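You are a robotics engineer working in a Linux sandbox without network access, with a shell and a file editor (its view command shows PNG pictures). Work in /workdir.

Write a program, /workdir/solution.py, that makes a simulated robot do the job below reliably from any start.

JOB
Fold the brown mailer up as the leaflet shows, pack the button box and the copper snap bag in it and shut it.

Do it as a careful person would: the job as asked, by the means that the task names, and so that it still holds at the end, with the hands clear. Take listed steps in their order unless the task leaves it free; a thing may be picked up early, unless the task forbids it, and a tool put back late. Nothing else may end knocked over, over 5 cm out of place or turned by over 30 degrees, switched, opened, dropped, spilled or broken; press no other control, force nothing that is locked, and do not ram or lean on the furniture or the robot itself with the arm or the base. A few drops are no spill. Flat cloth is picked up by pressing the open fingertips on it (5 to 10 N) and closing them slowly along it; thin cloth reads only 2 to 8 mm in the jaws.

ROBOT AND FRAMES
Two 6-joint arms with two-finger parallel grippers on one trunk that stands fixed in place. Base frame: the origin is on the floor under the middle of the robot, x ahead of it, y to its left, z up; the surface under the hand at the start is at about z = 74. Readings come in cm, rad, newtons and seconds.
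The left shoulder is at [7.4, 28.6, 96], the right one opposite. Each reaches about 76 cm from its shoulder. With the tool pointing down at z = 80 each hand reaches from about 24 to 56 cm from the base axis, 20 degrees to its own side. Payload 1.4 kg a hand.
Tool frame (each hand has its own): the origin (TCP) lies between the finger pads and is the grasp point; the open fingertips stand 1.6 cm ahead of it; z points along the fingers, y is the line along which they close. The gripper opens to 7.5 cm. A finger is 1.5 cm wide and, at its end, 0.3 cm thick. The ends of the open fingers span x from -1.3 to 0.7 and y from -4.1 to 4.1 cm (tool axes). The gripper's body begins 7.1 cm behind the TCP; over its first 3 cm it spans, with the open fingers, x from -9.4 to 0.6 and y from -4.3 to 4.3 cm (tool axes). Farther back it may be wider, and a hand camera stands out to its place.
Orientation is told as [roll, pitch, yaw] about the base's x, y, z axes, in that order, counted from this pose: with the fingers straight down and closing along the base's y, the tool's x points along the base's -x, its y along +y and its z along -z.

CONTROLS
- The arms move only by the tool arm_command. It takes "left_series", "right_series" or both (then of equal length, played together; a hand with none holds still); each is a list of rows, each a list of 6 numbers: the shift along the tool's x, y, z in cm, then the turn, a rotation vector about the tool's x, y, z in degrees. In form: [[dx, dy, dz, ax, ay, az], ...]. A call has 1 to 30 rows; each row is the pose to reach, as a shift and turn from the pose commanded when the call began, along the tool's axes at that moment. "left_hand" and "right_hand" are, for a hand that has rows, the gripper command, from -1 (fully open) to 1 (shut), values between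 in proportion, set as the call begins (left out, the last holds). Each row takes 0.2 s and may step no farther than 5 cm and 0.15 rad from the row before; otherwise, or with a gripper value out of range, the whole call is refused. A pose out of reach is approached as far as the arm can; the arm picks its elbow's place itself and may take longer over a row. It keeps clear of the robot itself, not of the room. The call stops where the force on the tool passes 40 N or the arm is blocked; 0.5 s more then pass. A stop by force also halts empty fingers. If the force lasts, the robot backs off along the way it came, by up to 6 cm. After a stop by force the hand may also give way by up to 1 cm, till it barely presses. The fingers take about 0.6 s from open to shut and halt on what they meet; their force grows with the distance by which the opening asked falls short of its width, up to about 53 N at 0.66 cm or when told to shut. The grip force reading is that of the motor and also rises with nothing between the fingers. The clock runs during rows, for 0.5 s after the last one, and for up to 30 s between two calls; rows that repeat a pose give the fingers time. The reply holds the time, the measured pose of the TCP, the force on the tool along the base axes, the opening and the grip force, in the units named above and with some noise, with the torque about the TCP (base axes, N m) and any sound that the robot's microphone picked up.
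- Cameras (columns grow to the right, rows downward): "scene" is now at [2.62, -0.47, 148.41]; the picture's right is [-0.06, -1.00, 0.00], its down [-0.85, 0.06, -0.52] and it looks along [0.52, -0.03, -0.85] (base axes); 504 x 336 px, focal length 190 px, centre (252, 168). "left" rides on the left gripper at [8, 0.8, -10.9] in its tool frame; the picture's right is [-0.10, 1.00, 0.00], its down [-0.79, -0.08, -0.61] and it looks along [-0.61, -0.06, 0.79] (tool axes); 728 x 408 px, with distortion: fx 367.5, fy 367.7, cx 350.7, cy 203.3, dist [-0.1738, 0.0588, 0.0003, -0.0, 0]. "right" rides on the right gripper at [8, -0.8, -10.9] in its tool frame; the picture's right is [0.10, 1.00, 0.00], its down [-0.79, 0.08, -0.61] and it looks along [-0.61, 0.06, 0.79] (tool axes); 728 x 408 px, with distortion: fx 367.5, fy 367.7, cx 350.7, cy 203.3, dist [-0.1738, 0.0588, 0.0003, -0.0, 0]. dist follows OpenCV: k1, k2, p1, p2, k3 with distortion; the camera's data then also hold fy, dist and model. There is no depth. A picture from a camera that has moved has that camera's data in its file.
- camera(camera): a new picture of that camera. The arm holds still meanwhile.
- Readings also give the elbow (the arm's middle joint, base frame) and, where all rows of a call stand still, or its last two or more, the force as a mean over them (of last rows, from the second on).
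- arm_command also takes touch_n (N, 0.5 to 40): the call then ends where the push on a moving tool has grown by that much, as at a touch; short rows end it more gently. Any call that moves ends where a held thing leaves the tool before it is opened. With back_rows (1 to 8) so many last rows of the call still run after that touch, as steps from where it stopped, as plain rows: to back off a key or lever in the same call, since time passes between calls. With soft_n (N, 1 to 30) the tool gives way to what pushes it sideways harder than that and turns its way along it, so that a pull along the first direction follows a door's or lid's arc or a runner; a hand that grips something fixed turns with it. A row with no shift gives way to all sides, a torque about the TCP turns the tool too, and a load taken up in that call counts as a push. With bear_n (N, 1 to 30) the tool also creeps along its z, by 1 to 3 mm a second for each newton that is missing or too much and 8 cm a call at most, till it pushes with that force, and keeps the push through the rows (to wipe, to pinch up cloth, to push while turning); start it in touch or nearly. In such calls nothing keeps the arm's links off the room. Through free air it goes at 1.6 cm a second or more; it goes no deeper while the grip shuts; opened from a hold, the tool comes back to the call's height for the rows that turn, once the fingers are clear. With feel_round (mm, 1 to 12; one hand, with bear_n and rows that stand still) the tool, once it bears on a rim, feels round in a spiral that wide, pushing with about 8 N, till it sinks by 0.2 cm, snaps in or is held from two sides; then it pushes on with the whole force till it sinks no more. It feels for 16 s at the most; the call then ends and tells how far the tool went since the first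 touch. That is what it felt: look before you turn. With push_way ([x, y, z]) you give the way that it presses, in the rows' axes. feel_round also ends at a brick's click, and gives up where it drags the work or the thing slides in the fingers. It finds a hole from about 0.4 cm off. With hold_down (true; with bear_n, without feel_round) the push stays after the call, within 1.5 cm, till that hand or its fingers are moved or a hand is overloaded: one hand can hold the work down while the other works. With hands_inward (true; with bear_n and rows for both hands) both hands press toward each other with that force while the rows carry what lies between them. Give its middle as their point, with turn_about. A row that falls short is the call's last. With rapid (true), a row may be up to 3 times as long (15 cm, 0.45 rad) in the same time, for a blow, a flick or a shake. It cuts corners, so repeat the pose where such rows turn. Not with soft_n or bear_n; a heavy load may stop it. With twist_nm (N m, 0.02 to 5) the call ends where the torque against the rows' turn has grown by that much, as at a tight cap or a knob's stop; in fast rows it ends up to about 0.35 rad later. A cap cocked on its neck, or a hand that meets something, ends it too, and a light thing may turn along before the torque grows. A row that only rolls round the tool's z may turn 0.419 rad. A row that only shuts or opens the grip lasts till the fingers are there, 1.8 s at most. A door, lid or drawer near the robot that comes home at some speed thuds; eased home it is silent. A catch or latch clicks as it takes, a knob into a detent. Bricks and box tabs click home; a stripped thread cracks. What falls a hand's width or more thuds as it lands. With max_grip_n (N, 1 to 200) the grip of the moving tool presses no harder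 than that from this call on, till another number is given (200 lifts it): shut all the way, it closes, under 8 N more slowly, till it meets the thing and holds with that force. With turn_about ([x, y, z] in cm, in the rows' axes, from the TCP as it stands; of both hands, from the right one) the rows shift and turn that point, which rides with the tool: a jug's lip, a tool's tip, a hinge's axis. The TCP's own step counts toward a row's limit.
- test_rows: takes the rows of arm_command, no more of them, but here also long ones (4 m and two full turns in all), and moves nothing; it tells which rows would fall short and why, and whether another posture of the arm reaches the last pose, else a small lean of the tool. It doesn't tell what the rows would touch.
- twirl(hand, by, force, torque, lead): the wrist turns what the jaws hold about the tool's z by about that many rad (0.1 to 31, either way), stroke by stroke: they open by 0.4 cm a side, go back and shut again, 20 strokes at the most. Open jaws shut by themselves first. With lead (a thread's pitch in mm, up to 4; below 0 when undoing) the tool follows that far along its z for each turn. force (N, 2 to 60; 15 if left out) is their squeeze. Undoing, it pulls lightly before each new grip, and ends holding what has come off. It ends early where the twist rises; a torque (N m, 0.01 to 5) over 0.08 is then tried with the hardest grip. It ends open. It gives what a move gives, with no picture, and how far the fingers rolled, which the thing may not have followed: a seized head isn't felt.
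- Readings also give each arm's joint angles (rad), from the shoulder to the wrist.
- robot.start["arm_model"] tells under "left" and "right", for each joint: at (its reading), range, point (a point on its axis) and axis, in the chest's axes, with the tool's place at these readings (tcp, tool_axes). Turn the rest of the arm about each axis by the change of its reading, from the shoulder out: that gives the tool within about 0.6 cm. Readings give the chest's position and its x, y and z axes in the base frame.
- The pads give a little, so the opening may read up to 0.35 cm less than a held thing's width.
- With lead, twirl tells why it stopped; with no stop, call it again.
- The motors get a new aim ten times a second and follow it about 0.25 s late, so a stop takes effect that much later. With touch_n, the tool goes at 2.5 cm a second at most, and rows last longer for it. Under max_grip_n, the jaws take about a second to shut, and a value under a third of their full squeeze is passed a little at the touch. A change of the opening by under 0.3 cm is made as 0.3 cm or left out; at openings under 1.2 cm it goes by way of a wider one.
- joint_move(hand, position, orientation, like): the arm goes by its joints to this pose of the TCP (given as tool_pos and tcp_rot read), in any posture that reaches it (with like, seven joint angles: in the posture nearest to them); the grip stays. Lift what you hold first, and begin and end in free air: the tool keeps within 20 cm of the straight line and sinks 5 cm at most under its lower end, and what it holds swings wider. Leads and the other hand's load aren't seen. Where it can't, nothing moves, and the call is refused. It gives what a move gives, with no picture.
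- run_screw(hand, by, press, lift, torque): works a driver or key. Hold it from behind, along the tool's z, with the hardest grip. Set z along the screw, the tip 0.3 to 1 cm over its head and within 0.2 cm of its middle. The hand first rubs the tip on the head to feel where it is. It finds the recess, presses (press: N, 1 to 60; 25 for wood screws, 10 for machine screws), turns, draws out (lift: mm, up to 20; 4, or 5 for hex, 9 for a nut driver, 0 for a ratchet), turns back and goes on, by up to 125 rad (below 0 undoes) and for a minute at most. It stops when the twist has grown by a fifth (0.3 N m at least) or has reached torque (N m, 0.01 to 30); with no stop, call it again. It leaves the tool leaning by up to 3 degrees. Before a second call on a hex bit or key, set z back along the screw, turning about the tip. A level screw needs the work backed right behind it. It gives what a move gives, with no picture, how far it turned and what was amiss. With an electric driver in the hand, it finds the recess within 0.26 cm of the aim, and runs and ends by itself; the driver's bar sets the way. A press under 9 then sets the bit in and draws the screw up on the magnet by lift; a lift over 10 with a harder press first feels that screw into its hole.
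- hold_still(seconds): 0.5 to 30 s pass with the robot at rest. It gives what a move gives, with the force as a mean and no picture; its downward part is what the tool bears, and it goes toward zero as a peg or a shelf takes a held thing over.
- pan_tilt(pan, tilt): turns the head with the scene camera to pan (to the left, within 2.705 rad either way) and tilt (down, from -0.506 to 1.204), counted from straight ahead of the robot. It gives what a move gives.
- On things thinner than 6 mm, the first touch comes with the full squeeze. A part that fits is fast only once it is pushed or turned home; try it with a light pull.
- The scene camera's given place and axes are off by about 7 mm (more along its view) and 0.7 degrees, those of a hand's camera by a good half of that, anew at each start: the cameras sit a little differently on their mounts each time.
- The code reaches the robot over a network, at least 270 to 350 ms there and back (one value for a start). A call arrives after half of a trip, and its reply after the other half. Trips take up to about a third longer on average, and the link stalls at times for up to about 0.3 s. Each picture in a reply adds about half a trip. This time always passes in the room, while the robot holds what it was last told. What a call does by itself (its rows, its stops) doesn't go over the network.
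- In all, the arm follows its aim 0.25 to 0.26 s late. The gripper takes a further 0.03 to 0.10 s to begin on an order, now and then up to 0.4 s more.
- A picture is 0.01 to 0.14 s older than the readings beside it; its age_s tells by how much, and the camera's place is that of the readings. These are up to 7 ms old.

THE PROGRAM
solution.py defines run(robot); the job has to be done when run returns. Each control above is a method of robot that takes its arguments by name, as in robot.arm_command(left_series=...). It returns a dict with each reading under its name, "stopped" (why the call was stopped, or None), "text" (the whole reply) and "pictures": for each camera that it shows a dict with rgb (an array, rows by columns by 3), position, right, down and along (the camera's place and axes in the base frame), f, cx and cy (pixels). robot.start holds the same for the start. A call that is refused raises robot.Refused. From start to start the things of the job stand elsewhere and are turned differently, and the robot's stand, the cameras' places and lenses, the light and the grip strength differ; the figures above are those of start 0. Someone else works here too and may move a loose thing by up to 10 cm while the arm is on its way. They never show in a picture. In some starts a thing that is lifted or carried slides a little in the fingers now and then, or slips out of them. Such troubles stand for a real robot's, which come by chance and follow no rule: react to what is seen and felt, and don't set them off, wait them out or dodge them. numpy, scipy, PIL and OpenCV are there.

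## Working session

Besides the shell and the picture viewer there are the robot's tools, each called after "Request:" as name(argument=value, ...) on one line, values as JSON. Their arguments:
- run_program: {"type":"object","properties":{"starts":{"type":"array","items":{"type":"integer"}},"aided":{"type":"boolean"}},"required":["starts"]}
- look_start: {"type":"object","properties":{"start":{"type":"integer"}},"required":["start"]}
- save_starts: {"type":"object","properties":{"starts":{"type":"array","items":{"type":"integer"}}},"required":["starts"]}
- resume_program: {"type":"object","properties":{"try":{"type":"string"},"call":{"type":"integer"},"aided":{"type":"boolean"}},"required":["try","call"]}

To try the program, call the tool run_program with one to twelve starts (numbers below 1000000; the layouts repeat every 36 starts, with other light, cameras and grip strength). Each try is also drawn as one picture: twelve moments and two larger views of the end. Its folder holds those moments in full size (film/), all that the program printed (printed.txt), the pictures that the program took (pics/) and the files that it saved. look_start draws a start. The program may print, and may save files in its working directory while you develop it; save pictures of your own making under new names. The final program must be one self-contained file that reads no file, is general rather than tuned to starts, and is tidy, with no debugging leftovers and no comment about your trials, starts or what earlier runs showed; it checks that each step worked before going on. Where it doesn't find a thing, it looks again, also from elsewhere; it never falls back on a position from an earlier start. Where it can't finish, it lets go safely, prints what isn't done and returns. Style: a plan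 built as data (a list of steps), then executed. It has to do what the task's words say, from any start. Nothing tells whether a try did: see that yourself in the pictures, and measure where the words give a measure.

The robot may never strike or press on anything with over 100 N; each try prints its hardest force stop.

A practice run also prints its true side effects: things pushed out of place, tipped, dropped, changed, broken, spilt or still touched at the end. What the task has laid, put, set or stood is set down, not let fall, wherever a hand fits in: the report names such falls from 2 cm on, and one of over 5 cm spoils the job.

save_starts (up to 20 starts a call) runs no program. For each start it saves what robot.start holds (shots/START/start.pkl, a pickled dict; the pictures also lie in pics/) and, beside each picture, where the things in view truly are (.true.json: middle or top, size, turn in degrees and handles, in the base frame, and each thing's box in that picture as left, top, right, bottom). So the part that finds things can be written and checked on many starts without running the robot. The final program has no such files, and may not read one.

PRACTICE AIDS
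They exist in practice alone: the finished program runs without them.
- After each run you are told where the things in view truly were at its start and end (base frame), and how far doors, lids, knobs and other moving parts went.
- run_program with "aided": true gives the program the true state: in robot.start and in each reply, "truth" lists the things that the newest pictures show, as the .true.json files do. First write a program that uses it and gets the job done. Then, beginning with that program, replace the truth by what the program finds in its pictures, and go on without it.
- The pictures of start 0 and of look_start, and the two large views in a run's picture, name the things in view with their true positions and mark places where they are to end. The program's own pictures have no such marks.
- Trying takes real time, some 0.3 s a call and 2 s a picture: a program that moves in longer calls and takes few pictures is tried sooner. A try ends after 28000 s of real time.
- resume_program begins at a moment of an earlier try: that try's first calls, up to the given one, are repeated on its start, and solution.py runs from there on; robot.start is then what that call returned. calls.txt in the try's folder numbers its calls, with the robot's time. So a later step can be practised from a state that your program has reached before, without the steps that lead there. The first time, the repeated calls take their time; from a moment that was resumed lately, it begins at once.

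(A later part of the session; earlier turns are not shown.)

```bash
cd /workdir; cat src/a_geom.py src/b_arm.py; cat mk.sh; cat src/z_dev.py
```

```text
"""Fold a roll-end mailer from its flat blank, pack two things in it and shut it.

Lengths are in cm, angles in degrees (joint angles in rad), forces in N.  The mailer's frame has its
origin on the table under the middle of the bottom, u along the front wall and v towards the lid.
The arms are soft, so every move is an Aim: a true tool pose and the wrench to be exerted there.
"""
import contextlib
import itertools
import re
from collections import Counter, namedtuple
from dataclasses import dataclass

import cv2
import numpy as np
from scipy.linalg import block_diag
from scipy.ndimage import distance_transform_edt, gaussian_filter, map_coordinates
from scipy.spatial import cKDTree
from scipy.spatial.transform import Rotation

TABLE = 74.0
HANDS = ('left', 'right')
SIDE = {'left': -1, 'right': 1}
OTHER = {'left': 'right', 'right': 'left'}
X, Y, UP = np.eye(3)


class Trouble(Exception):
    """A move or a check went wrong."""


# ---------------------------------------------------------------------------------------- geometry

def sind(a):
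    return np.sin(np.radians(a))


def cosd(a):
    return np.cos(np.radians(a))


def wrap(a):
    return (a + 180) % 360 - 180


def unit(v):
    return np.asarray(v, float) / np.linalg.norm(v)


def cross(a, b):
    return np.array([a[1] * b[2] - a[2] * b[1], a[2] * b[0] - a[0] * b[2], a[0] * b[1] - a[1] * b[0]])


def polar(a):
    return np.array([cosd(a), sind(a)])


def rot(axis, a):
    x, y, z = unit(axis)
    K = np.array([[0, -z, y], [z, 0, -x], [-y, x, 0]])
    return np.eye(3) + sind(a) * K + (1 - cosd(a)) * K @ K


def pose(point, R=np.eye(3)):
    T = np.eye(4)
    T[:3, :3], T[:3, 3] = R, point
    return T


def on_table(x, y, yaw):
    return pose([x, y, TABLE], rot(UP, yaw))


def about(point, axis, a):
    """Turn by a about a line."""
    R = rot(axis, a)
    return pose(point - R @ point, R)


def inverse(T):
    return pose(-T[:3, :3].T @ T[:3, 3], T[:3, :3].T)


def apply(T, points):
    return np.asarray(points, float) @ T[:3, :3].T + T[:3, 3]


def frame(z, x):
    """Axes with this z and with x as near to the given x as can be."""
    z = unit(z)
    x = unit(x - z * np.dot(x, z))
    return np.column_stack([x, cross(z, x), z])


def twist(v):
    return pose(v[:3], Rotation.from_rotvec(v[3:6], degrees=True).as_matrix())


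def untwist(T):
    return np.r_[T[:3, 3], Rotation.from_matrix(T[:3, :3]).as_rotvec(degrees=True)]


def yaw_of(T):
    return np.degrees(np.arctan2(T[1, 0], T[0, 0]))


def inside(polygon, points):
    a, b = polygon[None], np.roll(polygon, -1, 0)[None]
    x, y = points[:, :1], points[:, 1:2]
    crossing = a[..., 0] + (y - a[..., 1]) * (b[..., 0] - a[..., 0]) / (b[..., 1] - a[..., 1] + 1e-12)
    return (((a[..., 1] > y) != (b[..., 1] > y)) & (x < crossing)).sum(1) % 2 == 1


def gap_between(points, others):
    """The least distance between two clouds of points, as far as 9 cm."""
    return cKDTree(points).query(others, distance_upper_bound=9)[0].min(initial=9)


def grid(*axes):
    return np.stack(np.meshgrid(*axes, indexing='ij'), -1).reshape(-1, len(axes))


# ----------------------------------------------------------------------------------------- the arm

TOOL_DOWN = np.diag([-1., 1., -1.])
UPPER_ARM, FOREARM, ELBOW_BEND, WRIST_LINK = 26.4, 25.224, 0.2402, 7.4
WRIST_TO_TCP = np.array([4.4, 0, 16.63])
FINGERTIP = 1.6
JOINT_RANGE = np.array([[-2.583, 2.583], [-1.536, 2.059], [0.25, 3.054],
                        [-1.536, 1.536], [-1.536, 1.536], [-2.059, 2.059]])
STIFFNESS = np.array([1.3, 1.3, 1.3, 0.19, 0.19, 0.18])     # N m a degree, in the motors' control
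SAG = np.array([0, 0.04, 0.03, 0.7, 0.65, 0])               # degrees a N m, unseen by the readings
PLAY = np.array([0.17, 0.04, 0, 0.02, 0.07, 0.05])          # degrees, unseen by the readings
FRICTION = np.array([0.29, 0.82, 0.55, 0.45, 0.38, 0.47])   # degrees by which a moving joint trails


def arm_base(hand):
    return np.array([6., -30. * SIDE[hand], 96.])


def chain(hand, q):
    """Points on the six joint axes, the axes and the tool's pose."""
    ahead = np.array([np.cos(q[0]), np.sin(q[0]), 0])
    across = np.array([-ahead[1], ahead[0], 0])
    upper, fore, link = (np.sin(a) * ahead + np.cos(a) * UP
                         for a in (q[1], q[1] + q[2] - ELBOW_BEND, q[1] + q[2] + q[3]))
    points = np.cumsum([arm_base(hand), 2 * ahead, UPPER_ARM * upper, FOREARM * fore,
                        WRIST_LINK * link, 0 * UP], axis=0)
    z = link * np.cos(q[4]) + across * np.sin(q[4])
    x0 = cross(across, link)
    x = x0 * np.cos(q[5]) + cross(z, x0) * np.sin(q[5])
    R = np.column_stack([x, cross(z, x), z])
    return points, np.array([UP, across, across, across, -x0, z]), pose(points[4] + R @ WRIST_TO_TCP, R)


def forward(hand, q):
    return chain(hand, q)[2]


def joints_for(hand, T):
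    """Joint angles for a tool pose, and by how many degrees they keep from their limits."""
    x, z = T[:3, 0], T[:3, 2]
    wrist = T[:3, 3] - T[:3, :3] @ WRIST_TO_TCP - arm_base(hand)
    yaw = np.arctan2(wrist[1], wrist[0])
    ahead = np.array([np.cos(yaw), np.sin(yaw), 0])
    across = np.array([-ahead[1], ahead[0], 0])
    link = unit(z - across * (z @ across))
    out, up = (wrist - WRIST_LINK * link) @ ahead - 2, (wrist - WRIST_LINK * link)[2]
    span = np.hypot(out, up)
    bend = np.arccos(np.clip((span**2 - UPPER_ARM**2 - FOREARM**2) / (2 * UPPER_ARM * FOREARM), -1, 1))
    shoulder = np.arctan2(out, up) - np.arctan2(FOREARM * np.sin(bend), UPPER_ARM + FOREARM * np.cos(bend))
    pitch = np.arctan2(link @ ahead, link[2]) % (2 * np.pi) - shoulder - bend - ELBOW_BEND
    x0 = cross(across, link)
    q = np.array([yaw, shoulder, bend + ELBOW_BEND, pitch, np.arcsin(np.clip(z @ across, -1, 1)),
                  np.arctan2(cross(x0, x) @ z, x0 @ x)])
    margin = np.degrees(np.minimum(q - JOINT_RANGE[:, 0], JOINT_RANGE[:, 1] - q)).min()
    return q, min(margin, 8 * (UPPER_ARM + FOREARM - span))


def joint_torques(hand, q, wrench):
    """N m at the joints for a wrench (N, N cm) at the TCP."""
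    points, axes, T = chain(hand, q)
    return (np.cross(axes, T[:3, 3] - points) @ wrench[:3] + axes @ wrench[3:]) / 100


def weight_torques(hand, q):
    points, axes, T = chain(hand, q)
    middles = np.array([points[0], points[1:3].mean(0), points[2:4].mean(0), points[3:5].mean(0),
                        points[4], apply(T, [-3, 0, -10])])
    masses = np.array([0, 1.2, 1.0, 0.4, 0.4, 0.8])
    beyond = np.cumsum(masses[::-1])[::-1, None]
    levers = np.cumsum((masses[:, None] * middles)[::-1], axis=0)[::-1] - beyond * points
    return 0.0981 * (levers[:, 0] * axes[:, 1] - levers[:, 1] * axes[:, 0])


def true_pose(hand, q, way, errors):
    """Where the tool truly is at these readings; errors: six joint offsets and a twist of the stand."""
    bent = q + np.radians(errors[:6] + SAG * weight_torques(hand, q) - PLAY * way)
    return pose([35, 0, TABLE]) @ twist(errors[6:12]) @ pose([-35, 0, -TABLE]) @ forward(hand, bent)


def joint_path(hand, start, end, step):
    a, b = joints_for(hand, start)[0], joints_for(hand, end)[0]
    count = int(np.abs(b - a).max() / step) + 1
    return [forward(hand, a + (b - a) * k / count) for k in range(1, count)] + [end]


def rod(a, b, radius, rings):
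    a, b = np.asarray(a, float), np.asarray(b, float)
    R = frame(b - a, np.eye(3)[np.abs(b - a).argmin()])
    ring = radius * polar(np.arange(0, 360, 36)).T @ R[:, :2].T
    return np.vstack([a + (b - a) * t + ring for t in np.linspace(0, 1, rings)])


FINGER = np.array([(x, y, FINGERTIP - d) for d in np.linspace(0, 8.1, 8)
                   for x in np.linspace(0.7, -0.65 - 0.87 * d, 2 + int(d / 1.5))
                   for y in (0, np.interp(d, [0, 4.5, 7.5], [0.3, 1.2, 2.5]))])
RAIL = grid(np.linspace(-9.4, 0.6, 6), np.linspace(-4.3, 4.3, 5), [-7.1, -9.3])
GRIPPER_MOTOR = rod([-4.4, 0, -10], [-4.4, 0, -19.5], 3, 5)
CAMERA_ARM = np.vstack([rod([-1, 0, -12.6], [7, 0, -12.4], 0.7, 4), rod([8, 0, -11], [9.4, 0, -12.9], 1.8, 2)])
TOOL_CORNERS = np.array([(x, s * y, z) for s in (1, -1) for x, y, z in
                         ((0, 4, 1.6), (0.7, 6.2, -6), (-7.5, 6.2, -6), (-9.4, 4.3, -8), (10.5, 2.6, -11.5))])


def arm_parts(hand, T, gap):
    """Points on the skin of an arm: one array for each convex part, the two fingers first."""
    points, axes, _ = chain(hand, joints_for(hand, T)[0])
    tool = [(FINGER + [0, gap / 2, 0]) * [1, s, 1] for s in (1, -1)]
    tool += [RAIL, GRIPPER_MOTOR, CAMERA_ARM - [0, 0.8 * SIDE[hand], 0]]
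    return [apply(T, part) for part in tool] + [
        rod(points[4] + 4 * axes[4], points[4] + 9.5 * axes[4], 3, 3),
        rod(points[3] - 3.5 * axes[3], points[3] + 3.5 * axes[3], 3.2, 3),
        rod(points[3], points[2], 3.5, 8), rod(points[2], points[1], 4.5, 4)]


def arm_points(hand, T, gap):
    return np.vstack(arm_parts(hand, T, gap))


def reach_margin(hand, T):
    """How far, in degrees or the like, a pose keeps from the joints' limits and from the trunk."""
    corners, wrist = apply(T, TOOL_CORNERS), apply(T, -WRIST_TO_TCP)
    trunk = min(np.maximum(corners[:, 0] - 16.7, corners[:, 2] - 87).min(), wrist[0] - 21)
    return min(joints_for(hand, T)[1], 5 * trunk)


class Aim:
    """A true tool pose, and the wrench (N, N cm about the TCP) that the tool is to exert there."""
    __array_ufunc__ = None

    def __init__(self, T, wrench=np.zeros(6)):
        self.T, self.wrench = T, wrench

    def __rmatmul__(self, M):
        return Aim(M @ self.T, (self.wrench.reshape(2, 3) @ M[:3, :3].T).ravel())

    def back(self, distance):
        """The same pose drawn back along the fingers, in free air."""
        return Aim(self.T @ pose([0, 0, -distance]))

    def up(self, height):
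        return Aim(pose(height * UP) @ self.T)

    def steps_to(self, end, shift, turn):
        move = untwist(inverse(self.T) @ end.T)
        length = np.linalg.norm(move[:3]) + np.linalg.norm(end.wrench[:3] - self.wrench[:3]) / 4
        return max(1, int(np.ceil(max(length / shift, np.linalg.norm(move[3:]) / turn) - 1e-6)))

    def towards(self, end, count):
        move = untwist(inverse(self.T) @ end.T)
        return [Aim(self.T @ twist(move * k), self.wrench * (1 - k) + end.wrench * k)
                for k in np.arange(1, count + 1) / count]


def in_step(starts, paths, shift, turn):
    """Short steps along the hands' paths, as many for one hand as for the other."""
    steps = {hand: [starts[hand]] for hand in paths}
    for k in range(max(map(len, paths.values()))):
        ends = {hand: path[min(k, len(path) - 1)] for hand, path in paths.items()}
        count = max(steps[hand][-1].steps_to(end, shift, turn) for hand, end in ends.items())
        for hand, end in ends.items():
            steps[hand] += steps[hand][-1].towards(end, count)
    return {hand: path[1:] for hand, path in steps.items()}


def tip_aim(point, z, x, offset=0., force=(0, 0, 0)):
    """Aim that brings the fingertip which lies at offset along the tool's y to a point."""
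    R = frame(z, x)
    lever = R @ [0, offset, FINGERTIP]
    return Aim(pose(point - lever, R), np.r_[force, cross(lever, force)])


def tip_on(point, z, x, force=(0, 0, 0)):
    """Aim that sets the lowest corner of the shut fingers on a level surface."""
    R = frame(z, x)
    return tip_aim(point + UP * (0.65 * abs(R[2, 0]) + 0.17 * abs(R[2, 1])), z, x, 0, force)


def sighting(hand, target, lean, pitch, roll, distance, ray=(-0.445, 0)):
    """Aim from which a hand's camera sees a point along a ray: by default just past the fingertips."""
    R = rot(X, SIDE[hand] * lean) @ rot(Y, -pitch) @ TOOL_DOWN @ rot(UP, SIDE[hand] * roll)
    return Aim(pose(target - R @ (distance * unit([ray[0], SIDE[hand] * ray[1], 1]) + [8, 0, -10.9]), R))


PARKED = {hand: Aim(pose([27, -38 * s, 97], rot(UP, -20 * s) @ rot(Y, -20) @ TOOL_DOWN))
          for hand, s in SIDE.items()}
RAISED = {hand: Aim(pose([36, -44 * s, 114], rot(UP, -25 * s) @ rot(Y, -50) @ TOOL_DOWN))
          for hand, s in SIDE.items()}      # here the arms hide none of the table from the head


#!/bin/sh
# mk.sh [lines to append]: development build
cd /workdir; cat src/[a-z]_*.py > solution.py; for l in "$@"; do echo "$l" >> solution.py; done; python3 -m pyflakes solution.py 2>/dev/null | grep -v redefinition | head; python3 -c "exec(open('solution.py').read())"


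# ================================================================================== development hook
import pickle, time, os, traceback
USE_TRUTH = 'always'
D = dict(truth={}, G=np.eye(4), n=0, calls=0, old={}, stage=0, job=None, tag='survey')
TN = {'front': 'front wall', 'back': 'back wall', 'lid': 'lid', 'tuck': 'tuck flap'}
for _h in HANDS:
    for _k, _v in {'outer': 'outer wall', 'top': 'wall top', 'inner': 'inner wall', 'back ear': 'back ear', 'front ear': 'front ear', 'wing': 'lid wing'}.items():
        TN[f'{_h} {_k}'] = f'{_h} {_v}'
SHORT = {k: ''.join(w[0].upper() if w in HANDS else w[:2] for w in k.split()) for k in TN}
f1 = lambda v: ','.join(f'{x:.1f}' for x in np.ravel(v))
def log(*a):
    with open('log.txt', 'a') as f: print(*a, file=f)
def true_state():
    T = D['truth']
    if 'brown mailer' not in T: return None, None
    t = T['brown mailer']
    return D['G'] @ on_table(*t['centre'][:2], t['yaw']), {k: T['brown mailer ' + v]['now'] for k, v in TN.items() if 'brown mailer ' + v in T}
def true_item(item):
    t = D['truth'].get(item.name)
    return t and D['G'] @ pose(t['centre'], rot(UP, t.get('yaw', 909) + 90 * ('bag' in item.name)))
_call = Hands.call
def call(self, control, **a):
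    r = _call(self, control, **a); D['calls'] += 1; D['last'] = r; old = dict(self.command)
    for h in HANDS:
        if h + '_series' in a: self.command[h] = self.read(h) if r['stopped'] else self.command[h] @ twist(np.array(a[h + '_series'][-1]))
    for t in r.get('truth') or []: D['truth'][t['name']] = t
    M, F = true_state()
    if control != 'camera':
        s = ''
        if M is not None:
            now = {SHORT[k]: round(v) for k, v in F.items()}; now['M'] = f1([*M[:2, 3], round(yaw_of(M))])
            for it in D['job'].items:
                T = true_item(it)
                if T is not None: now[it.name.split()[-1]] = f1([*T[:3, 3], round(yaw_of(T))])
            s = ' '.join(f'{k}={v}' for k, v in now.items() if v != D['old'].get(k, 0)); D['old'] = now
        tips = ' '.join(f"{h[0]}{len(a[h + '_series'])} {f1(apply(inverse(D['job'].M) @ self.true(h), [0, 0, 1.6]))} e{f1(D['job'].M[:3, :3].T @ (apply(self.true(h), [0, 0, 1.6]) - apply(self.goal[h].T, [0, 0, 1.6])))} g{self.gap(h):.1f} F{np.linalg.norm(self.reply[h + '_wrist_force']):.0f}" for h in HANDS if h + '_series' in a)
        log(D['calls'], f"{self.reply['t']:.0f}", tips or control, '|', s, (r.get('stopped') or '')[:60], *re.findall(r'row[\d, ]* \(row.*?short by [\d.]+ cm|click|thud', r['text']))
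    self.command.update(old)
    return r
Hands.call = call
_take = Eyes.take
def take(self, camera):
    view = _take(self, camera); H = self.hands; D['n'] += 1
    pickle.dump(dict(pic=D['last']['pictures'][camera], cam=camera, tag=D['tag'], way=dict(H.way), read={h: H.read(h) for h in HANDS}, gap={h: H.gap(h) for h in HANDS},
                     truth=dict(D['truth']), G=D['G'], state=self.state.copy(), spread=self.spread.copy(), colours=dict(self.colours), mounts=self.mounts, changes=D.get('changes'),
                     items={i.name: i.T for i in D['job'].items}), open(f"p{D['n']:03d}_{camera}.pkl", 'wb'))
    return view
Eyes.take = take
_track = getattr(Eyes, 'track', None)
def track(self, views, changes):
    M, F = true_state()
    ok = USE_TRUTH == 'always' or _track(self, views, changes)
    D['seen'] = f'est {f1([self.state[FOLD[k]] for k in changes])} M {f1(self.state[STAND])}' if ok else 'LOST'
    if not ok: log('   lost')
    if M is None: return ok
    est = dict(zip(NAMES[1:], self.state[FOLDS])); off = inverse(M) @ on_table(*self.state[STAND])
    wrong = {SHORT[k]: round(est[k] - v) for k, v in F.items() if abs(est[k] - v) > 4}
    D['seen'] = f"off {f1([*off[:2, 3], yaw_of(off)])} {wrong or ''}"
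    if USE_TRUTH == 'always':
        D['seen'] = f"moved {f1(-np.array([*off[:2, 3], yaw_of(off)]))}"
        self.state[STAND] = *M[:2, 3], yaw_of(M); self.state[FOLDS] = [F.get(k, est[k]) for k in NAMES[1:]]
    return ok
Eyes.track = track
_look = Job.try_look
def look(self, changes):
    D['changes'] = changes; ok = _look(self, changes); D['changes'] = None
    return ok
Job.try_look = look
_wait = Hands.wait
def wait(self, seconds):
    _wait(self, seconds)
    if seconds >= 4 and 'tuck' in D['tag']:
        for c in ('scene', 'right'): D['job'].eyes.take(c)
Hands.wait = wait
_seek = Item.seek
def seek(self, view, *a):
    T, score = _seek(self, view, *a); true = true_item(self)
    if T is not None: log('   seek', self.name, view.camera, f'{score:.2f}', f1(T[:2, 3]), round(yaw_of(T)), '' if true is None else f'off {f1((T - true)[:2, 3])} {wrap(yaw_of(T) - yaw_of(true)):.0f}')
    return T, score
Item.seek = seek
key = lambda r: f"/workdir/dev/states/{r['t']:.2f}_{f1(r['left_tool_pos'])}_{f1(r['right_tool_pos'])}.pkl"
def save(job):
    job.hands.wait(0.5); H, E = job.hands, job.eyes; plain = lambda o: {k: v for k, v in vars(o).items() if k not in ('robot', 'reply', 'goal', 'hands', 'sheet', 'looks')}
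    try: pickle.dump(dict(H=plain(H), goal={h: vars(a) for h, a in H.goal.items()}, E=plain(E), room=plain(job.room), items=[plain(i) for i in job.items], pressed=job.pressed,
                     D={k: D[k] for k in ('truth', 'G', 'calls', 'stage', 'n')}), open(key(H.reply), 'wb'))
    except OSError as e: log(e)
_init = Job.__init__
def init(self, robot):
    D['job'] = self
    if robot.start['t'] > 0: robot.start['pictures'] = {h: dict(position=[0, 0, 0], along=[0, 0, 1], right=[1, 0, 0]) for h in HANDS}
    _init(self, robot)
Job.__init__ = init
_survey = Job.survey
def survey(job):
    start = job.hands.robot.start
    if start['t'] > 0:
        S = pickle.load(open(max(__import__('glob').glob(f"/workdir/dev/states/{start['t']:.2f}_*"), key=os.path.getmtime), 'rb')); vars(job.hands).update(S['H']); vars(job.eyes).update(S['E']); D.update(S['D']); D['skip'] = D['stage']; D['stage'] = 0
        job.hands.goal = {h: Aim(**a) for h, a in S['goal'].items()}; job.pressed = S['pressed']
        job.room = Room.__new__(Room); job.room.middle = 0; vars(job.room).update(S['room']); job.room.sheet = Sheet([50, 0], np.array([35, 75]), 1)
        for i, s in zip(job.items, S['items']): vars(i).update(s)
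        return
    _survey(job); M, F = true_state()
    if M is not None: D['G'] = job.M @ inverse(M)
    save(job); print(f"[{D['calls']}] edge {job.room.edge:.0f} far {job.room.far:.0f} mid {job.room.middle:.0f} M {f1(job.eyes.state[STAND])} G {f1([*(job.M - M)[:2, 3], yaw_of(D['G'])]) if M is not None else ''}")
Job.survey = survey
_run_stage = run_stage
def run_stage(job, stage):
    if D['stage'] >= STOP_STAGE: raise SystemExit
    if D['stage'] >= D.get('skip', 0): _run_stage(job, stage)
    D['stage'] += 1
_take_step = take_step
def take_step(job, step):
    log('#', step.what); D['tag'] = step.what; D['seen'] = ''; t0 = time.process_time()
    import io
    out = io.StringIO()
    try:
        with contextlib.redirect_stdout(out): _take_step(job, step)
    finally:
        F = true_state()[1] or job.folds; trouble = ' '.join(out.getvalue().split('\n')[1:]).strip()
        line = f"{step.what.replace('the ', '')[:22]}: {' '.join(f'{F.get(k, -99):.0f}' for k in step.changes or {})} {D['seen']} {trouble}"
    save(job); line = f"[{D['calls']}] {line}"; log('>', line, f'cpu {time.process_time() - t0:.1f}'); D.setdefault('lines', []).append(line)
    with open('steps.txt', 'a') as f: print(line, file=f)
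_run = run
def run(robot):
    try: _run(robot)
    except SystemExit: pass
    except Exception: print(traceback.format_exc()[-500:])
    print('last:', *D.get('lines', [''])[-1:], f"t={D['job'].hands.reply['t']:.0f}")
STOP_STAGE = 99
```

```bash
cd /workdir; cat src/h_place.py src/i_walls.py; cat dev/z10.py
```

```text
# ------------------------------------------------------------------------------ placing the mailer

NOTCH, SHOULDER, FRONT_WAIST, BACK_WAIST, THUMB_CUT = np.array([     # hollow corners; where to come down
    [(10, 11.65, 0), (12.3, 12.3, 0)], [(7.9, 21.45, 0), (9.5, 22.6, 0)], [(13.85, -5.95, 0), (15.3, -7.4, 0)],
    [(13.85, 5.95, 0), (15.3, 7.4, 0)], [(0, -10.8, 0), (0, -13, 0)]])
CAGES = [(a * [s, 1, 1], b * [-s, 1, 1])[::order]
         for a, b in ((FRONT_WAIST, SHOULDER), (FRONT_WAIST, BACK_WAIST), (NOTCH, NOTCH), (THUMB_CUT, SHOULDER))
         for s in (1, -1) for order in (1, -1)]


def sideways(job):
    """The pose in which the front wall lies before one hand and the lid before the other."""
    x = min(max(job.room.edge + 12, 38), job.room.far - 24.5)
    return on_table(x, job.room.middle, 0 if abs(yaw_of(job.M)) < 90 else 180) @ pose(-BLANK_MIDDLE)


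def facing(job):
    """The pose for all but the first folds, with the front wall towards the robot."""
    return on_table(43.5, 0.6 * job.room.middle, -90)


def glide(start, goal, pivot, count=16):
    """Poses on the table from one to another, along which the pivot goes straight."""
    a, b, turn = apply(start, pivot), apply(goal, pivot), wrap(yaw_of(goal) - yaw_of(start))
    return [on_table(*(a + (b - a) * k)[:2], yaw_of(start) + turn * k) @ pose(-pivot) for k in np.linspace(0, 1, count)]


def posts(cage, M, corner=0, height=0., down=0., squeeze=0., before=None):
    """Aims that stand the edges of the shut fingers flat on the table, in two corners of the blank.

    When they come sliding from the pose before, they also push against the table's friction.
    """
    points, aims = [apply(M, spots[corner]) + height * UP for spots in cage], []
    for hand, spots, point, facing in zip(HANDS, cage, points, points[::-1]):
        slide = 0 * UP if before is None else point - apply(before, spots[corner])
        out = (point - arm_base(hand)) * [1, 1, 0]
        lean = np.interp(np.linalg.norm(out), [45, 60], [0, 30])
        camera = SIDE[hand] * cross(out, UP)
        if np.linalg.norm(cage[0][0] - cage[1][0]) < 25:      # so close, the wrists have to lean apart
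            out, lean, camera = SIDE[hand] * Y, 15, -X
        aims.append(tip_on(point, unit(out) * sind(lean) - UP * cosd(lean), camera,
                           squeeze * unit(facing - point) + down * (0.6 * slide / (np.linalg.norm(slide) + 0.1) - UP)))
    return aims


def cage_holds(job, cage, M):
    """Whether both hands can stand in these corners, on the table and clear of each other."""
    for corner in (1, 0):
        aims = dict(zip(HANDS, posts(cage, M, corner)))
        if (job.room.margin(apply(M, [spots[corner] for spots in cage])).min() < 1.5
                or min(reach_margin(hand, aim.T) for hand, aim in aims.items()) < 4):
            return False
    left, right = (arm_points(hand, aim.T, 0) for hand, aim in aims.items())
    return gap_between(left, right) > 5


def plan_drag(job):
    """The pair of corners by which the blank gets farthest towards its place, and its poses on the way."""
    goal = sideways(job)
    shifted = pose(apply(goal, BLANK_MIDDLE) + 4 * X - apply(job.M, BLANK_MIDDLE)) @ job.M
    for end in (goal, shifted):
        poses = glide(job.M, end, BLANK_MIDDLE)
        cage, way = max(((cage, list(itertools.takewhile(lambda M: cage_holds(job, cage, M), poses)))
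                         for cage in CAGES), key=lambda option: len(option[1]))
        if len(way) > 3:
            return cage, way
    raise Trouble('the blank cannot be reached from two sides')


def drag_blank(job):
    """Stand two fingertips in hollow corners of the flat blank and slide it between them."""
    cage, way = plan_drag(job)
    first, last = way[0], way[-1]
    go = lambda *stops, **options: job.hands.move(dict(zip(HANDS, zip(*stops))), **options)
    job.fly(dict(zip(HANDS, posts(cage, first, 1, 4))), dict.fromkeys(HANDS, 0))
    go(posts(cage, first, 1, 0.5), posts(cage, first, 1, 0, 4), posts(cage, first, 0, 0, 4, 2),
       posts(cage, first, 0, 0, 4, 4), shift=0.8)
    go(*(posts(cage, M, 0, 0, 4, 2.5, before) for before, M in zip(way, way[1:])))
    job.eyes.state[STAND] = *last[:2, 3], yaw_of(last)
    go(posts(cage, last, 0, 0, 2), posts(cage, last, 1, 0.5), posts(cage, last, 1, 5))


def turn_box(job, goal):
    """Slide the box by its standing front wall, as far towards a pose as one grip goes."""
    poses, options = glide(job.M, goal, 0 * UP), []
    behind = mailer_points(np.eye(4), job.folds)
    behind = cKDTree(behind[behind[:, 1] > 2])

    def room(hand, M, grip):
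        arm = np.vstack([arm_points(hand, M @ aim.T, 3) for aim in (grip, grip.up(6))])
        clear = behind.query(apply(inverse(M), arm))[0].min()
        return min(reach_margin(hand, M @ grip.T), reach_margin(hand, M @ grip.up(6).T) + 4, 4 * clear - 4)

    for hand, way, u, lean in itertools.product(HANDS, (1, -1), (-4, 4), (0, 8, 16, 25, -15)):
        z = -UP * cosd(lean) - way * X * sind(lean)
        grip = tip_aim([u, -HALF_WIDTH - 3.5 * cosd(job.folds['front']), 3.6], z, way * X)
        margins = list(itertools.takewhile(lambda margin: margin > 6, (room(hand, M, grip) for M in poses)))
        before_lid = apply(inverse(job.M), LOOKOUT[hand].T[:3, 3])[1] < 10
        ease = min(margins, default=0) - abs(lean) / 5
        options.append((before_lid and len(margins) > 3, len(margins), ease, hand, grip))
    _, count, _, hand, grip = max(options, key=lambda option: option[:3])
    if count < 3:
        raise Trouble('the front wall is out of reach')
    job.fly({OTHER[hand]: PARKED[OTHER[hand]], hand: job.M @ grip.up(6)}, {hand: 3})
    job.do(hand, [grip])
    job.do(hand, [grip] * 3, 0, max_grip_n=200)
    job.do(hand, [inverse(job.M) @ M @ grip.up(0.2) for M in poses[:count]])
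    job.eyes.state[STAND] = *poses[count - 1][:2, 3], yaw_of(poses[count - 1])
    job.do(hand, [grip])
    job.do(hand, [grip] * 2, 3)
    job.do(hand, [grip.up(7)], shift=2.5)


def lay_sideways(job):
    if job.folds['front'] > 60:
        turn_box(job, sideways(job))
    else:
        drag_blank(job)


def turn_to_face(job):
    turn_box(job, facing(job))


# ------------------------------------------------------------------------------- folding the walls

def across(d, x, pitch=0):
    """Maker of Aims for work on a flap that points along d, with the tool's x along the crease.

    A fingertip (at offset from the tool's middle, outwards) comes to r along d, height w and `along`
    the crease; the tool leans outwards by lean and pushes with force (along d, upwards, along x).
    """
    outwards = np.sign(cross(UP, x) @ d)

    def aim(r, w, lean, offset=0., along=0., force=(0, 0, 0)):
        z = -d * sind(lean) - UP * cosd(lean)
        return tip_aim(d * r + UP * w + x * along, z * cosd(pitch) - x * sind(pitch), x * cosd(pitch) + z * sind(pitch),
                       outwards * offset, np.column_stack([d, UP, x])[:, :len(force)] @ force)
    return aim


def end_flap(job, way):
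    """The hand and the Aim maker for the lid's end (way 1) or the front's (-1) of a sideways blank."""
    sense = np.sign(job.M[0, 0])
    return 'left' if sense * way > 0 else 'right', across(way * Y, -sense * X)


def lift_flap(job, name):
    """Pin the card behind a crease with one finger and lever the flap's edge up with the other."""
    way, hinge, edge, along = {'tuck': (1, TUCK_CREASE, TUCK_EDGE, 2.5), 'front': (-1, HALF_WIDTH, FRONT_EDGE, 3)}[name]
    hand, at = end_flap(job, way)
    reach, height = (edge - hinge) * polar(max(job.folds[name], 0))
    r = hinge + reach - 6.85

    def pinning(lean, gap, outer_push=0):
        inner = at(r, CARD, lean, gap / 2, along, (0, -12))
        outer = at(r + gap, 0, lean, -gap / 2, along, (0, -outer_push))
        return Aim(inner.T, inner.wrench + outer.wrench)

    top = next((lean for lean in range(-42, -20, 3) if reach_margin(hand, job.M @ pinning(lean, 6).T) > 8), -21)
    job.to(hand, at(r, 3 + height, 2.3, 3.75, along), 7.5)
    job.do(hand, [at(r, CARD, 2.3, 3.75, along), pinning(2.3, 7.5, 4)], shift=1)
    job.do(hand, [pinning(2.6, 6.6, 4)] * 9, reach - 0.45, max_grip_n=15)
    job.do(hand, [pinning(top, 6.3)] * 5, turn=8.4)
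    job.do(hand, [at(r, CARD, top, 3.75, along)], 7.5, max_grip_n=200)
    job.do(hand, [at(r, 2, top + 5, 3.75, along), at(r, 7, 0, 3.75, along)], shift=2.5)


def swing(at, radii, angles, moment, lean=55, along=0.):
    """Aims that push the front or back wall round its crease with this moment (N cm)."""
    return [at(*[HALF_WIDTH, 0.15] + r * polar(k) + 0.25 * polar(k - 90), lean, 0, along, moment / r * polar(k + 90))
            for r, k in np.broadcast(radii, angles)]


def swing_front_then_back(job, one, front, two, back, hold_front):
    """Pin the bottom and swing the front wall over; held down by it, swing the back wall by the lid and then alone."""
    flat = job.folds['back'] < 25
    r, lean = (2.5, 55) if flat else (1, 0)
    job.to(two, back(r + 3.7 * sind(lean), 6.5, lean), 0)
    job.do(two, [back(r, 1.3, lean), back(r, 0.44, lean), back(r, 0.44, lean, force=(0, -12))], shift=1.2)
    job.to(one, front(14, 7, 55, 0, 2.3), 0)
    job.do(one, [front(12.5, 0.6, 55, 0, 2.3), front(9.9, 0.6, 55, 0, 2.3)], shift=1.2)
    job.do(one, swing(front, 4.8, range(15, 91, 15), 13, along=2.3) + swing(front, 4.8, (105, 120, 135), 15, along=2.3))
    job.do(one, [hold_front])
    if flat:
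        job.do(two, [back(r, 0.5, lean), back(5, 4, 55), back(29, 7, 55), back(28.3, 2.5, 55)], shift=2.5)
        job.do(two, [back(28, 0.6, 55), back(24.4, 0.6, 55)], shift=1.2)
        job.do(two, swing(back, [19.2, 19, 18.7, 18.4], [12, 24, 36, 48], 12)
               + swing(back, [18.2, 18, 17.7, 17.4, 17.2], [62, 76, 88, 100, 110], 14))
        job.hands.wait(4)
        job.do(two, swing(back, [17.5, 18, 19, 21, 22], [100, 85, 70, 58, 45], 0) + [back(22, 5, 58)], shift=3)
    else:
        job.do(two, [back(r, 0.5, lean), back(r, 9, lean)], shift=2.5)
        job.to(two, back(22, 5, 58), 0)
    job.do(two, swing(back, 5.3, [25], 0, 58) + swing(back, 5.3, range(40, 101, 15), 14)
           + swing(back, 5.3, [112, 125, 138], 16))


def raise_front_and_back(job):
    """Fold the front and back walls far over, so that they spring back to upright."""
    (one, front), (two, back) = end_flap(job, -1), end_flap(job, 1)
    stiff = 1 if job.folds['front'] < STANDING else 0.5     # a crease that has been folded before gives more easily
    front_down = lambda force, k=143: front(*[HALF_WIDTH, 0.15] + 4.6 * polar(k), 62, 0, 2.3, stiff * np.array(force))
    back_down = lambda force: back(*[HALF_WIDTH, 0.15] + 5.1 * polar(143), 62, 0, 0, force)
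    if job.folds['back'] < STANDING:
        swing_front_then_back(job, one, front, two, back, front_down((-6, -12), 138))
    else:
        job.fly({one: job.M @ front(14, 7, 55, 0, 2.3), two: job.M @ back(14, 5, 55)}, dict.fromkeys(HANDS, 0))
        job.both({one: swing(front, 4.8, range(45, 136, 15), 12, along=2.3),
                  two: swing(back, 5.3, range(45, 136, 15), 12)})
    job.do(two, [back_down((-7, -14))])
    job.hands.wait(8)
    job.both({one: [front_down((-9, -20))], two: [back_down((-9, -20))]})
    job.hands.wait(8)
    job.both({one: [front_down((-2, -3))], two: [back_down((-2, -3))]})
    returning = [137, 120, 105, 90, 75]
    job.both({one: swing(front, 4.8, returning, 0, along=2.3) + [front(14, 9, 55)],
              two: swing(back, 5.3, returning, 0) + [back(14, 9, 55)]})


def from_side(hand, lean):
    """The tool's z and x for a hand that leans to its own side of the facing box, camera outwards."""
    return np.array([-SIDE[hand] * sind(lean), 0, -cosd(lean)]), SIDE[hand] * X


@contextlib.contextmanager
def holding(job, hand, leaning, upright, approach=9):
    """Take a panel between the fingers as it leans, and meanwhile hold it upright and push it down."""
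    job.to(hand, leaning.back(approach), 3.6)
    job.do(hand, [Aim(leaning.T), Aim(upright.T)], shift=2)
    job.do(hand, [Aim(upright.T)] * 3, 0, max_grip_n=200)
    job.do(hand, [upright])
    yield upright
    job.do(hand, [Aim(upright.T)])
    job.do(hand, [Aim(upright.T)] * 2, 3)
    job.do(hand, [upright.back(9)], shift=2.5)


def holding_front_wall(job, hand):
    grip = tip_aim([4 * SIDE[hand], -HALF_WIDTH, 4.5], *from_side(hand, 45), 0, -10 * UP)
    return holding(job, hand, pose(-4.8 * cosd(job.folds['front']) * Y) @ grip, grip, 7)


def holding_lid(job, hand, push, behind=0.):
    """This also keeps the back wall upright, and so its ears low enough for a side wall to roll over them."""
    grip = tip_aim([6.3 * SIDE[hand], HALF_WIDTH, 10], *from_side(hand, 70), 0, -push * UP)
    lean = 6.2 * cosd(job.folds['back']) + 4.5 * cosd(job.folds['back'] + job.folds['lid'])
    return holding(job, hand, pose(lean * Y) @ grip, pose(behind * Y) @ grip, 10)


def fold_ear(job, hand, wall):
    """Swing an ear far in, while the other hand holds its wall."""
    way, v, lean, last_pitch = {'front': (1, 5.4, 50, 22), 'back': (-1, 5.55, 58, 34)}[wall]    # clear of the wing
    start = min(-18, job.folds[f'{hand} {wall} ear'] - 12)

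    def at(k, moment=0., radius=3.7, w=2.4):
        side = across(SIDE[hand] * X, -Y, np.interp(k, [90, 147], [22, last_pitch]))
        r, along = [EAR_CREASE, v] + radius * polar(-k) + (0.3 + 0.65 * abs(cosd(k))) * polar(90 - k)
        return side(r, w, lean, 0, way * along, moment / radius * np.array([-sind(k), 0, -way * cosd(k)]))

    with holding_front_wall(job, OTHER[hand]) if wall == 'front' else holding_lid(job, OTHER[hand], 7, 0.6):
        job.to(hand, at(start, 0, 6.5, 7), 0)
        job.do(hand, [at(start, 0, 6), at(start)], shift=2)
        job.do(hand, [at(k, 4) for k in np.linspace(start + 18, 147, 10)])
        job.hands.wait(5)
        job.do(hand, [at(k) for k in np.linspace(147, 75, 5)] + [pose([5.3 * SIDE[hand], 0, 0]) @ at(75, w=5)], shift=2)


def crease_side(job, hand):
    """Tip the box to get a finger under a side wall, stand the wall up and bend its inner part level."""
    side, holder, hinge = across(SIDE[hand] * X, -Y, 22), OTHER[hand], np.array([HALF_LENGTH, 0.15])

    def at(wall, inner, moment=8., radius=2.6):
        arm = radius * polar(wall + inner)
        point = 6.1 * polar(wall) + 0.67 * polar(wall + 0.8 * inner) + arm + 0.45 * polar(wall + inner - 90)
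        lever = point if wall < 90 else arm
        return side(*hinge + point, 55, 0, 1, moment * lever[::-1] * [-1, 1] / (lever @ lever))

    with holding_lid(job, holder, 7) as grip:
        job.to(hand, side(25, 7, 55, 0, 1), 0)
        job.do(holder, [about(SIDE[holder] * HALF_LENGTH * X, SIDE[holder] * Y, 6) @ Aim(grip.T)])
        job.do(hand, [side(23.5, 0.8, 55, 0, 1), side(20.3, 0.8, 55, 0, 1)], shift=1.2)
        job.do(holder, [grip])
        job.do(hand, [at(wall, 15, 8, np.interp(wall, [24, 72], [4.5, 2.6])) for wall in range(0, 86, 12)]
               + [at(91, inner) for inner in (15, 35, 55, 75, 92)])
        job.hands.wait(3)
        job.do(hand, [at(90, 80, 0), at(75, 70, 0), at(60, 60, 0), at(45, 40, 0), side(21, 12, 55, 0, 1)], shift=2.5)


def roll_side(job, hand):
    """Stand a side wall up with one finger and pinch its inner part down with the other until it clicks."""
    side, start, clicks = across(SIDE[hand] * X, -Y, 31), job.folds[f'{hand} outer'], job.hands.clicks

    def behind(wall, lean, radius=4.8, push=0., back=0.):
        point = [HALF_LENGTH, 0.15] + radius * polar(wall) + 0.2 * polar(wall - 90) + back * polar(90 - lean)
        return side(*point, lean, -2.5, 0.8, push * polar(wall + 90))

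    def astride(lean, gap, depth=3.):
        return side(*[9, 6.3] - depth * polar(90 - lean), lean, -gap / 2, 0.8)

    with holding_lid(job, OTHER[hand], 7):
        job.to(hand, behind(start - 8, 126 - start, back=6), 5)
        job.do(hand, [behind(start - 8, 126 - start)]
               + [behind(wall, 118 - wall, push=2) for wall in np.linspace(start, 91, 5)])
        job.do(hand, [behind(91, 0, 4.6, 1), astride(-16, 5, 1.8)])
        for gap, depth in ((3.8, 2.6), (2.8, 3)):
            job.do(hand, [astride(-16, gap, depth)] * 2, gap)
        job.do(hand, [astride(-16, 1.9)] * 4, 0, max_grip_n=25)
        for force in (35, 200, 200):
            if job.hands.clicks == clicks:
                job.do(hand, [astride(0, 1)] * 3, 0, max_grip_n=force)
                job.do(hand, [astride(-20, 2)] * 2, 0, max_grip_n=25)
        job.do(hand, [astride(-8, 1.5)] * 2, 3, max_grip_n=200)
        job.do(hand, [astride(-8, 1.5, -5)], shift=2.5)
import glob,re,sys
rows=[]
for f in sorted(glob.glob('/workdir/runs/099_*/log.txt')+glob.glob('/workdir/runs/1[01]*/log.txt')):
    L=open(f).read().split('\n'); st={}; 
    try: k=L.index('# shut the lid')
    except ValueError: continue
    for i,l in enumerate(L[:k+7]):
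        for a,b in re.findall(r'(\w+)=(-?\d+)(?: |$)',l): st[a]=int(b)
        if i==k: w=(st.get('Lwi'),st.get('Rwi'),st.get('Lto'),st.get('Rto'))
        if i==k+4: t0=st.get('li'),st.get('tu')
        if i==k+5: r=(st.get('li'),st.get('tu'),*l.split()[2:5])
        if i==k+6: e=(st.get('li'),st.get('tu'),l.split()[4])
    if None not in w: rows.append((max(w[:2]),f.split('/')[3].replace('_start',':'),w,t0,r,e))
rows.sort()
for r in rows[:26]+rows[26::6]: print(*[' '.join(map(str,x)) if isinstance(x,tuple) else x for x in r[1:]],sep=' | ')
print(len(rows))
```

```bash
cd /workdir; tail -60 runs/110_start247/steps.txt | cut -c1-260; ls runs | tail -15
```

```text
[34] lay blank sideways:  off 0.0,-0.0,0.1  
[43] lay blank sideways:  off -0.0,-0.0,-0.1  
[55] lift tuck flap: 6 off -0.0,-0.0,-0.1  
[67] lift tuck flap: 21 off -0.0,0.1,-0.1  
[79] lift front wall: 6 off -0.0,0.0,0.1  
[92] lift front wall: 19 off 0.0,0.0,0.2  
[115] fold front and back wa: 89 87 -11 -14 -11 -14 off -0.0,0.0,-0.2  
[128] turn box to face robot:  off -0.0,0.1,-0.2  
[141] turn box to face robot:  off -0.0,0.0,0.0  
[159] fold left front ear in: 85 off -0.1,-0.0,-0.3  
[177] fold left back ear in: 80 off -0.0,-0.0,-0.4  
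[195] fold right front ear i: 85 off -0.0,0.0,-0.4  
[213] fold right back ear in: 87 off -0.1,0.0,0.4  
[233] fold right wall up: 49 55 off -0.0,-0.1,0.1 {'Rto': -6, 'Rin': 6} 
[256] roll right wall in: 90 84 95 off -0.1,0.1,0.3 {'Rto': 5, 'Rin': -5} 
[276] fold left wall up: 48 53 off -0.1,-0.1,-0.1 {'Lto': -4, 'Lbaea': -10, 'Rto': 5, 'Rin': -6} 
[299] roll left wall in: 90 86 94 off -0.1,0.0,0.0 {'Lin': -4, 'Rto': 5, 'Rin': -6} 
[310] lay button box ready:   
[329] pack button box:  off 0.0,0.0,0.0 {'Lin': -4, 'Rto': 5, 'Rin': -6} 
[348] pack copper snap bag:  off -0.0,0.1,0.1 {'Lin': -4, 'Rto': 5, 'Rin': -6} 
[366] fold right wing: 92 off -0.1,-0.1,0.1 {'Lin': -4, 'Rto': 5, 'Rin': -6} 
[392] fold tuck flap: 65 off -0.1,0.0,-0.1 {'tu': -5, 'Lin': -4, 'Rto': 5, 'Rin': -6} 
[410] fold left wing: 93 off -0.1,-0.1,0.3 {'Lin': -4, 'Rto': 5, 'Rin': -6} 
[425] shut lid: 45 78 off -0.0,-0.2,0.5 {'Lin': -4, 'Rto': 6, 'Rin': -6} 
[439] shut lid: 54 58 off 0.1,-0.0,0.0 {'Lin': -4, 'Rto': 5, 'Rin': -6, 'Rwi': 5} 
[452] turn box to face robot:  off 0.0,-0.2,0.5 {'Lto': 4, 'Lin': -4, 'Lwi': 5, 'Rto': 6, 'Rin': -6, 'Rwi': 6} 
[466] shut lid: 54 56 off -0.0,-0.1,0.0 {'Lto': 4, 'Lin': -4, 'Lwi': 5, 'Rto': 6, 'Rin': -6, 'Rwi': 8} 
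[480] shut lid: 54 59 off -0.0,-0.2,0.2 {'Lto': 4, 'Lin': -4, 'Lwi': 4, 'Rto': 6, 'Rin': -6, 'Rwi': 8} 
[494] shut lid: 54 55 off -0.0,-0.2,0.7 {'Lto': 4, 'Lin': -4, 'Lwi': 4, 'Rto': 6, 'Rin': -6, 'Rwi': 8} 
[508] shut lid: 54 59 off 0.1,-0.0,0.3 {'Lto': 4, 'Lin': -5, 'Rto': 6, 'Rin': -6, 'Rwi': 7} 
[521] turn box to face robot:  off 0.0,0.0,0.3 {'Lto': 4, 'Lin': -5, 'Rto': 6, 'Rin': -6, 'Rwi': 8} 
[534] turn box to face robot:  off 0.0,-0.1,0.6 {'Lto': 4, 'Lin': -5, 'Lwi': 5, 'Rto': 6, 'Rin': -6, 'Rwi': 8} 
[547] turn box to face robot:  off -0.1,-0.1,0.4 {'Lto': 4, 'Lin': -5, 'Lwi': 5, 'Rto': 6, 'Rin': -6, 'Rwi': 10} 
[560] turn box to face robot:  off 0.1,-0.2,-0.4 {'Lto': 4, 'Lin': -5, 'Lwi': 5, 'Rto': 6, 'Rin': -6, 'Rwi': 9} 
[573] turn box to face robot:  off 0.1,-0.3,-0.9 {'Lto': 4, 'Lin': -5, 'Lwi': 4, 'Rto': 6, 'Rin': -6, 'Rwi': 12} 
109_start247
109_start248
109_start249
110_start247
110_start256
110_start263
110_start264
110_start270
110_start271
110_start272
110_start278
110_start279
110_start280
110_start284
110_start285
```

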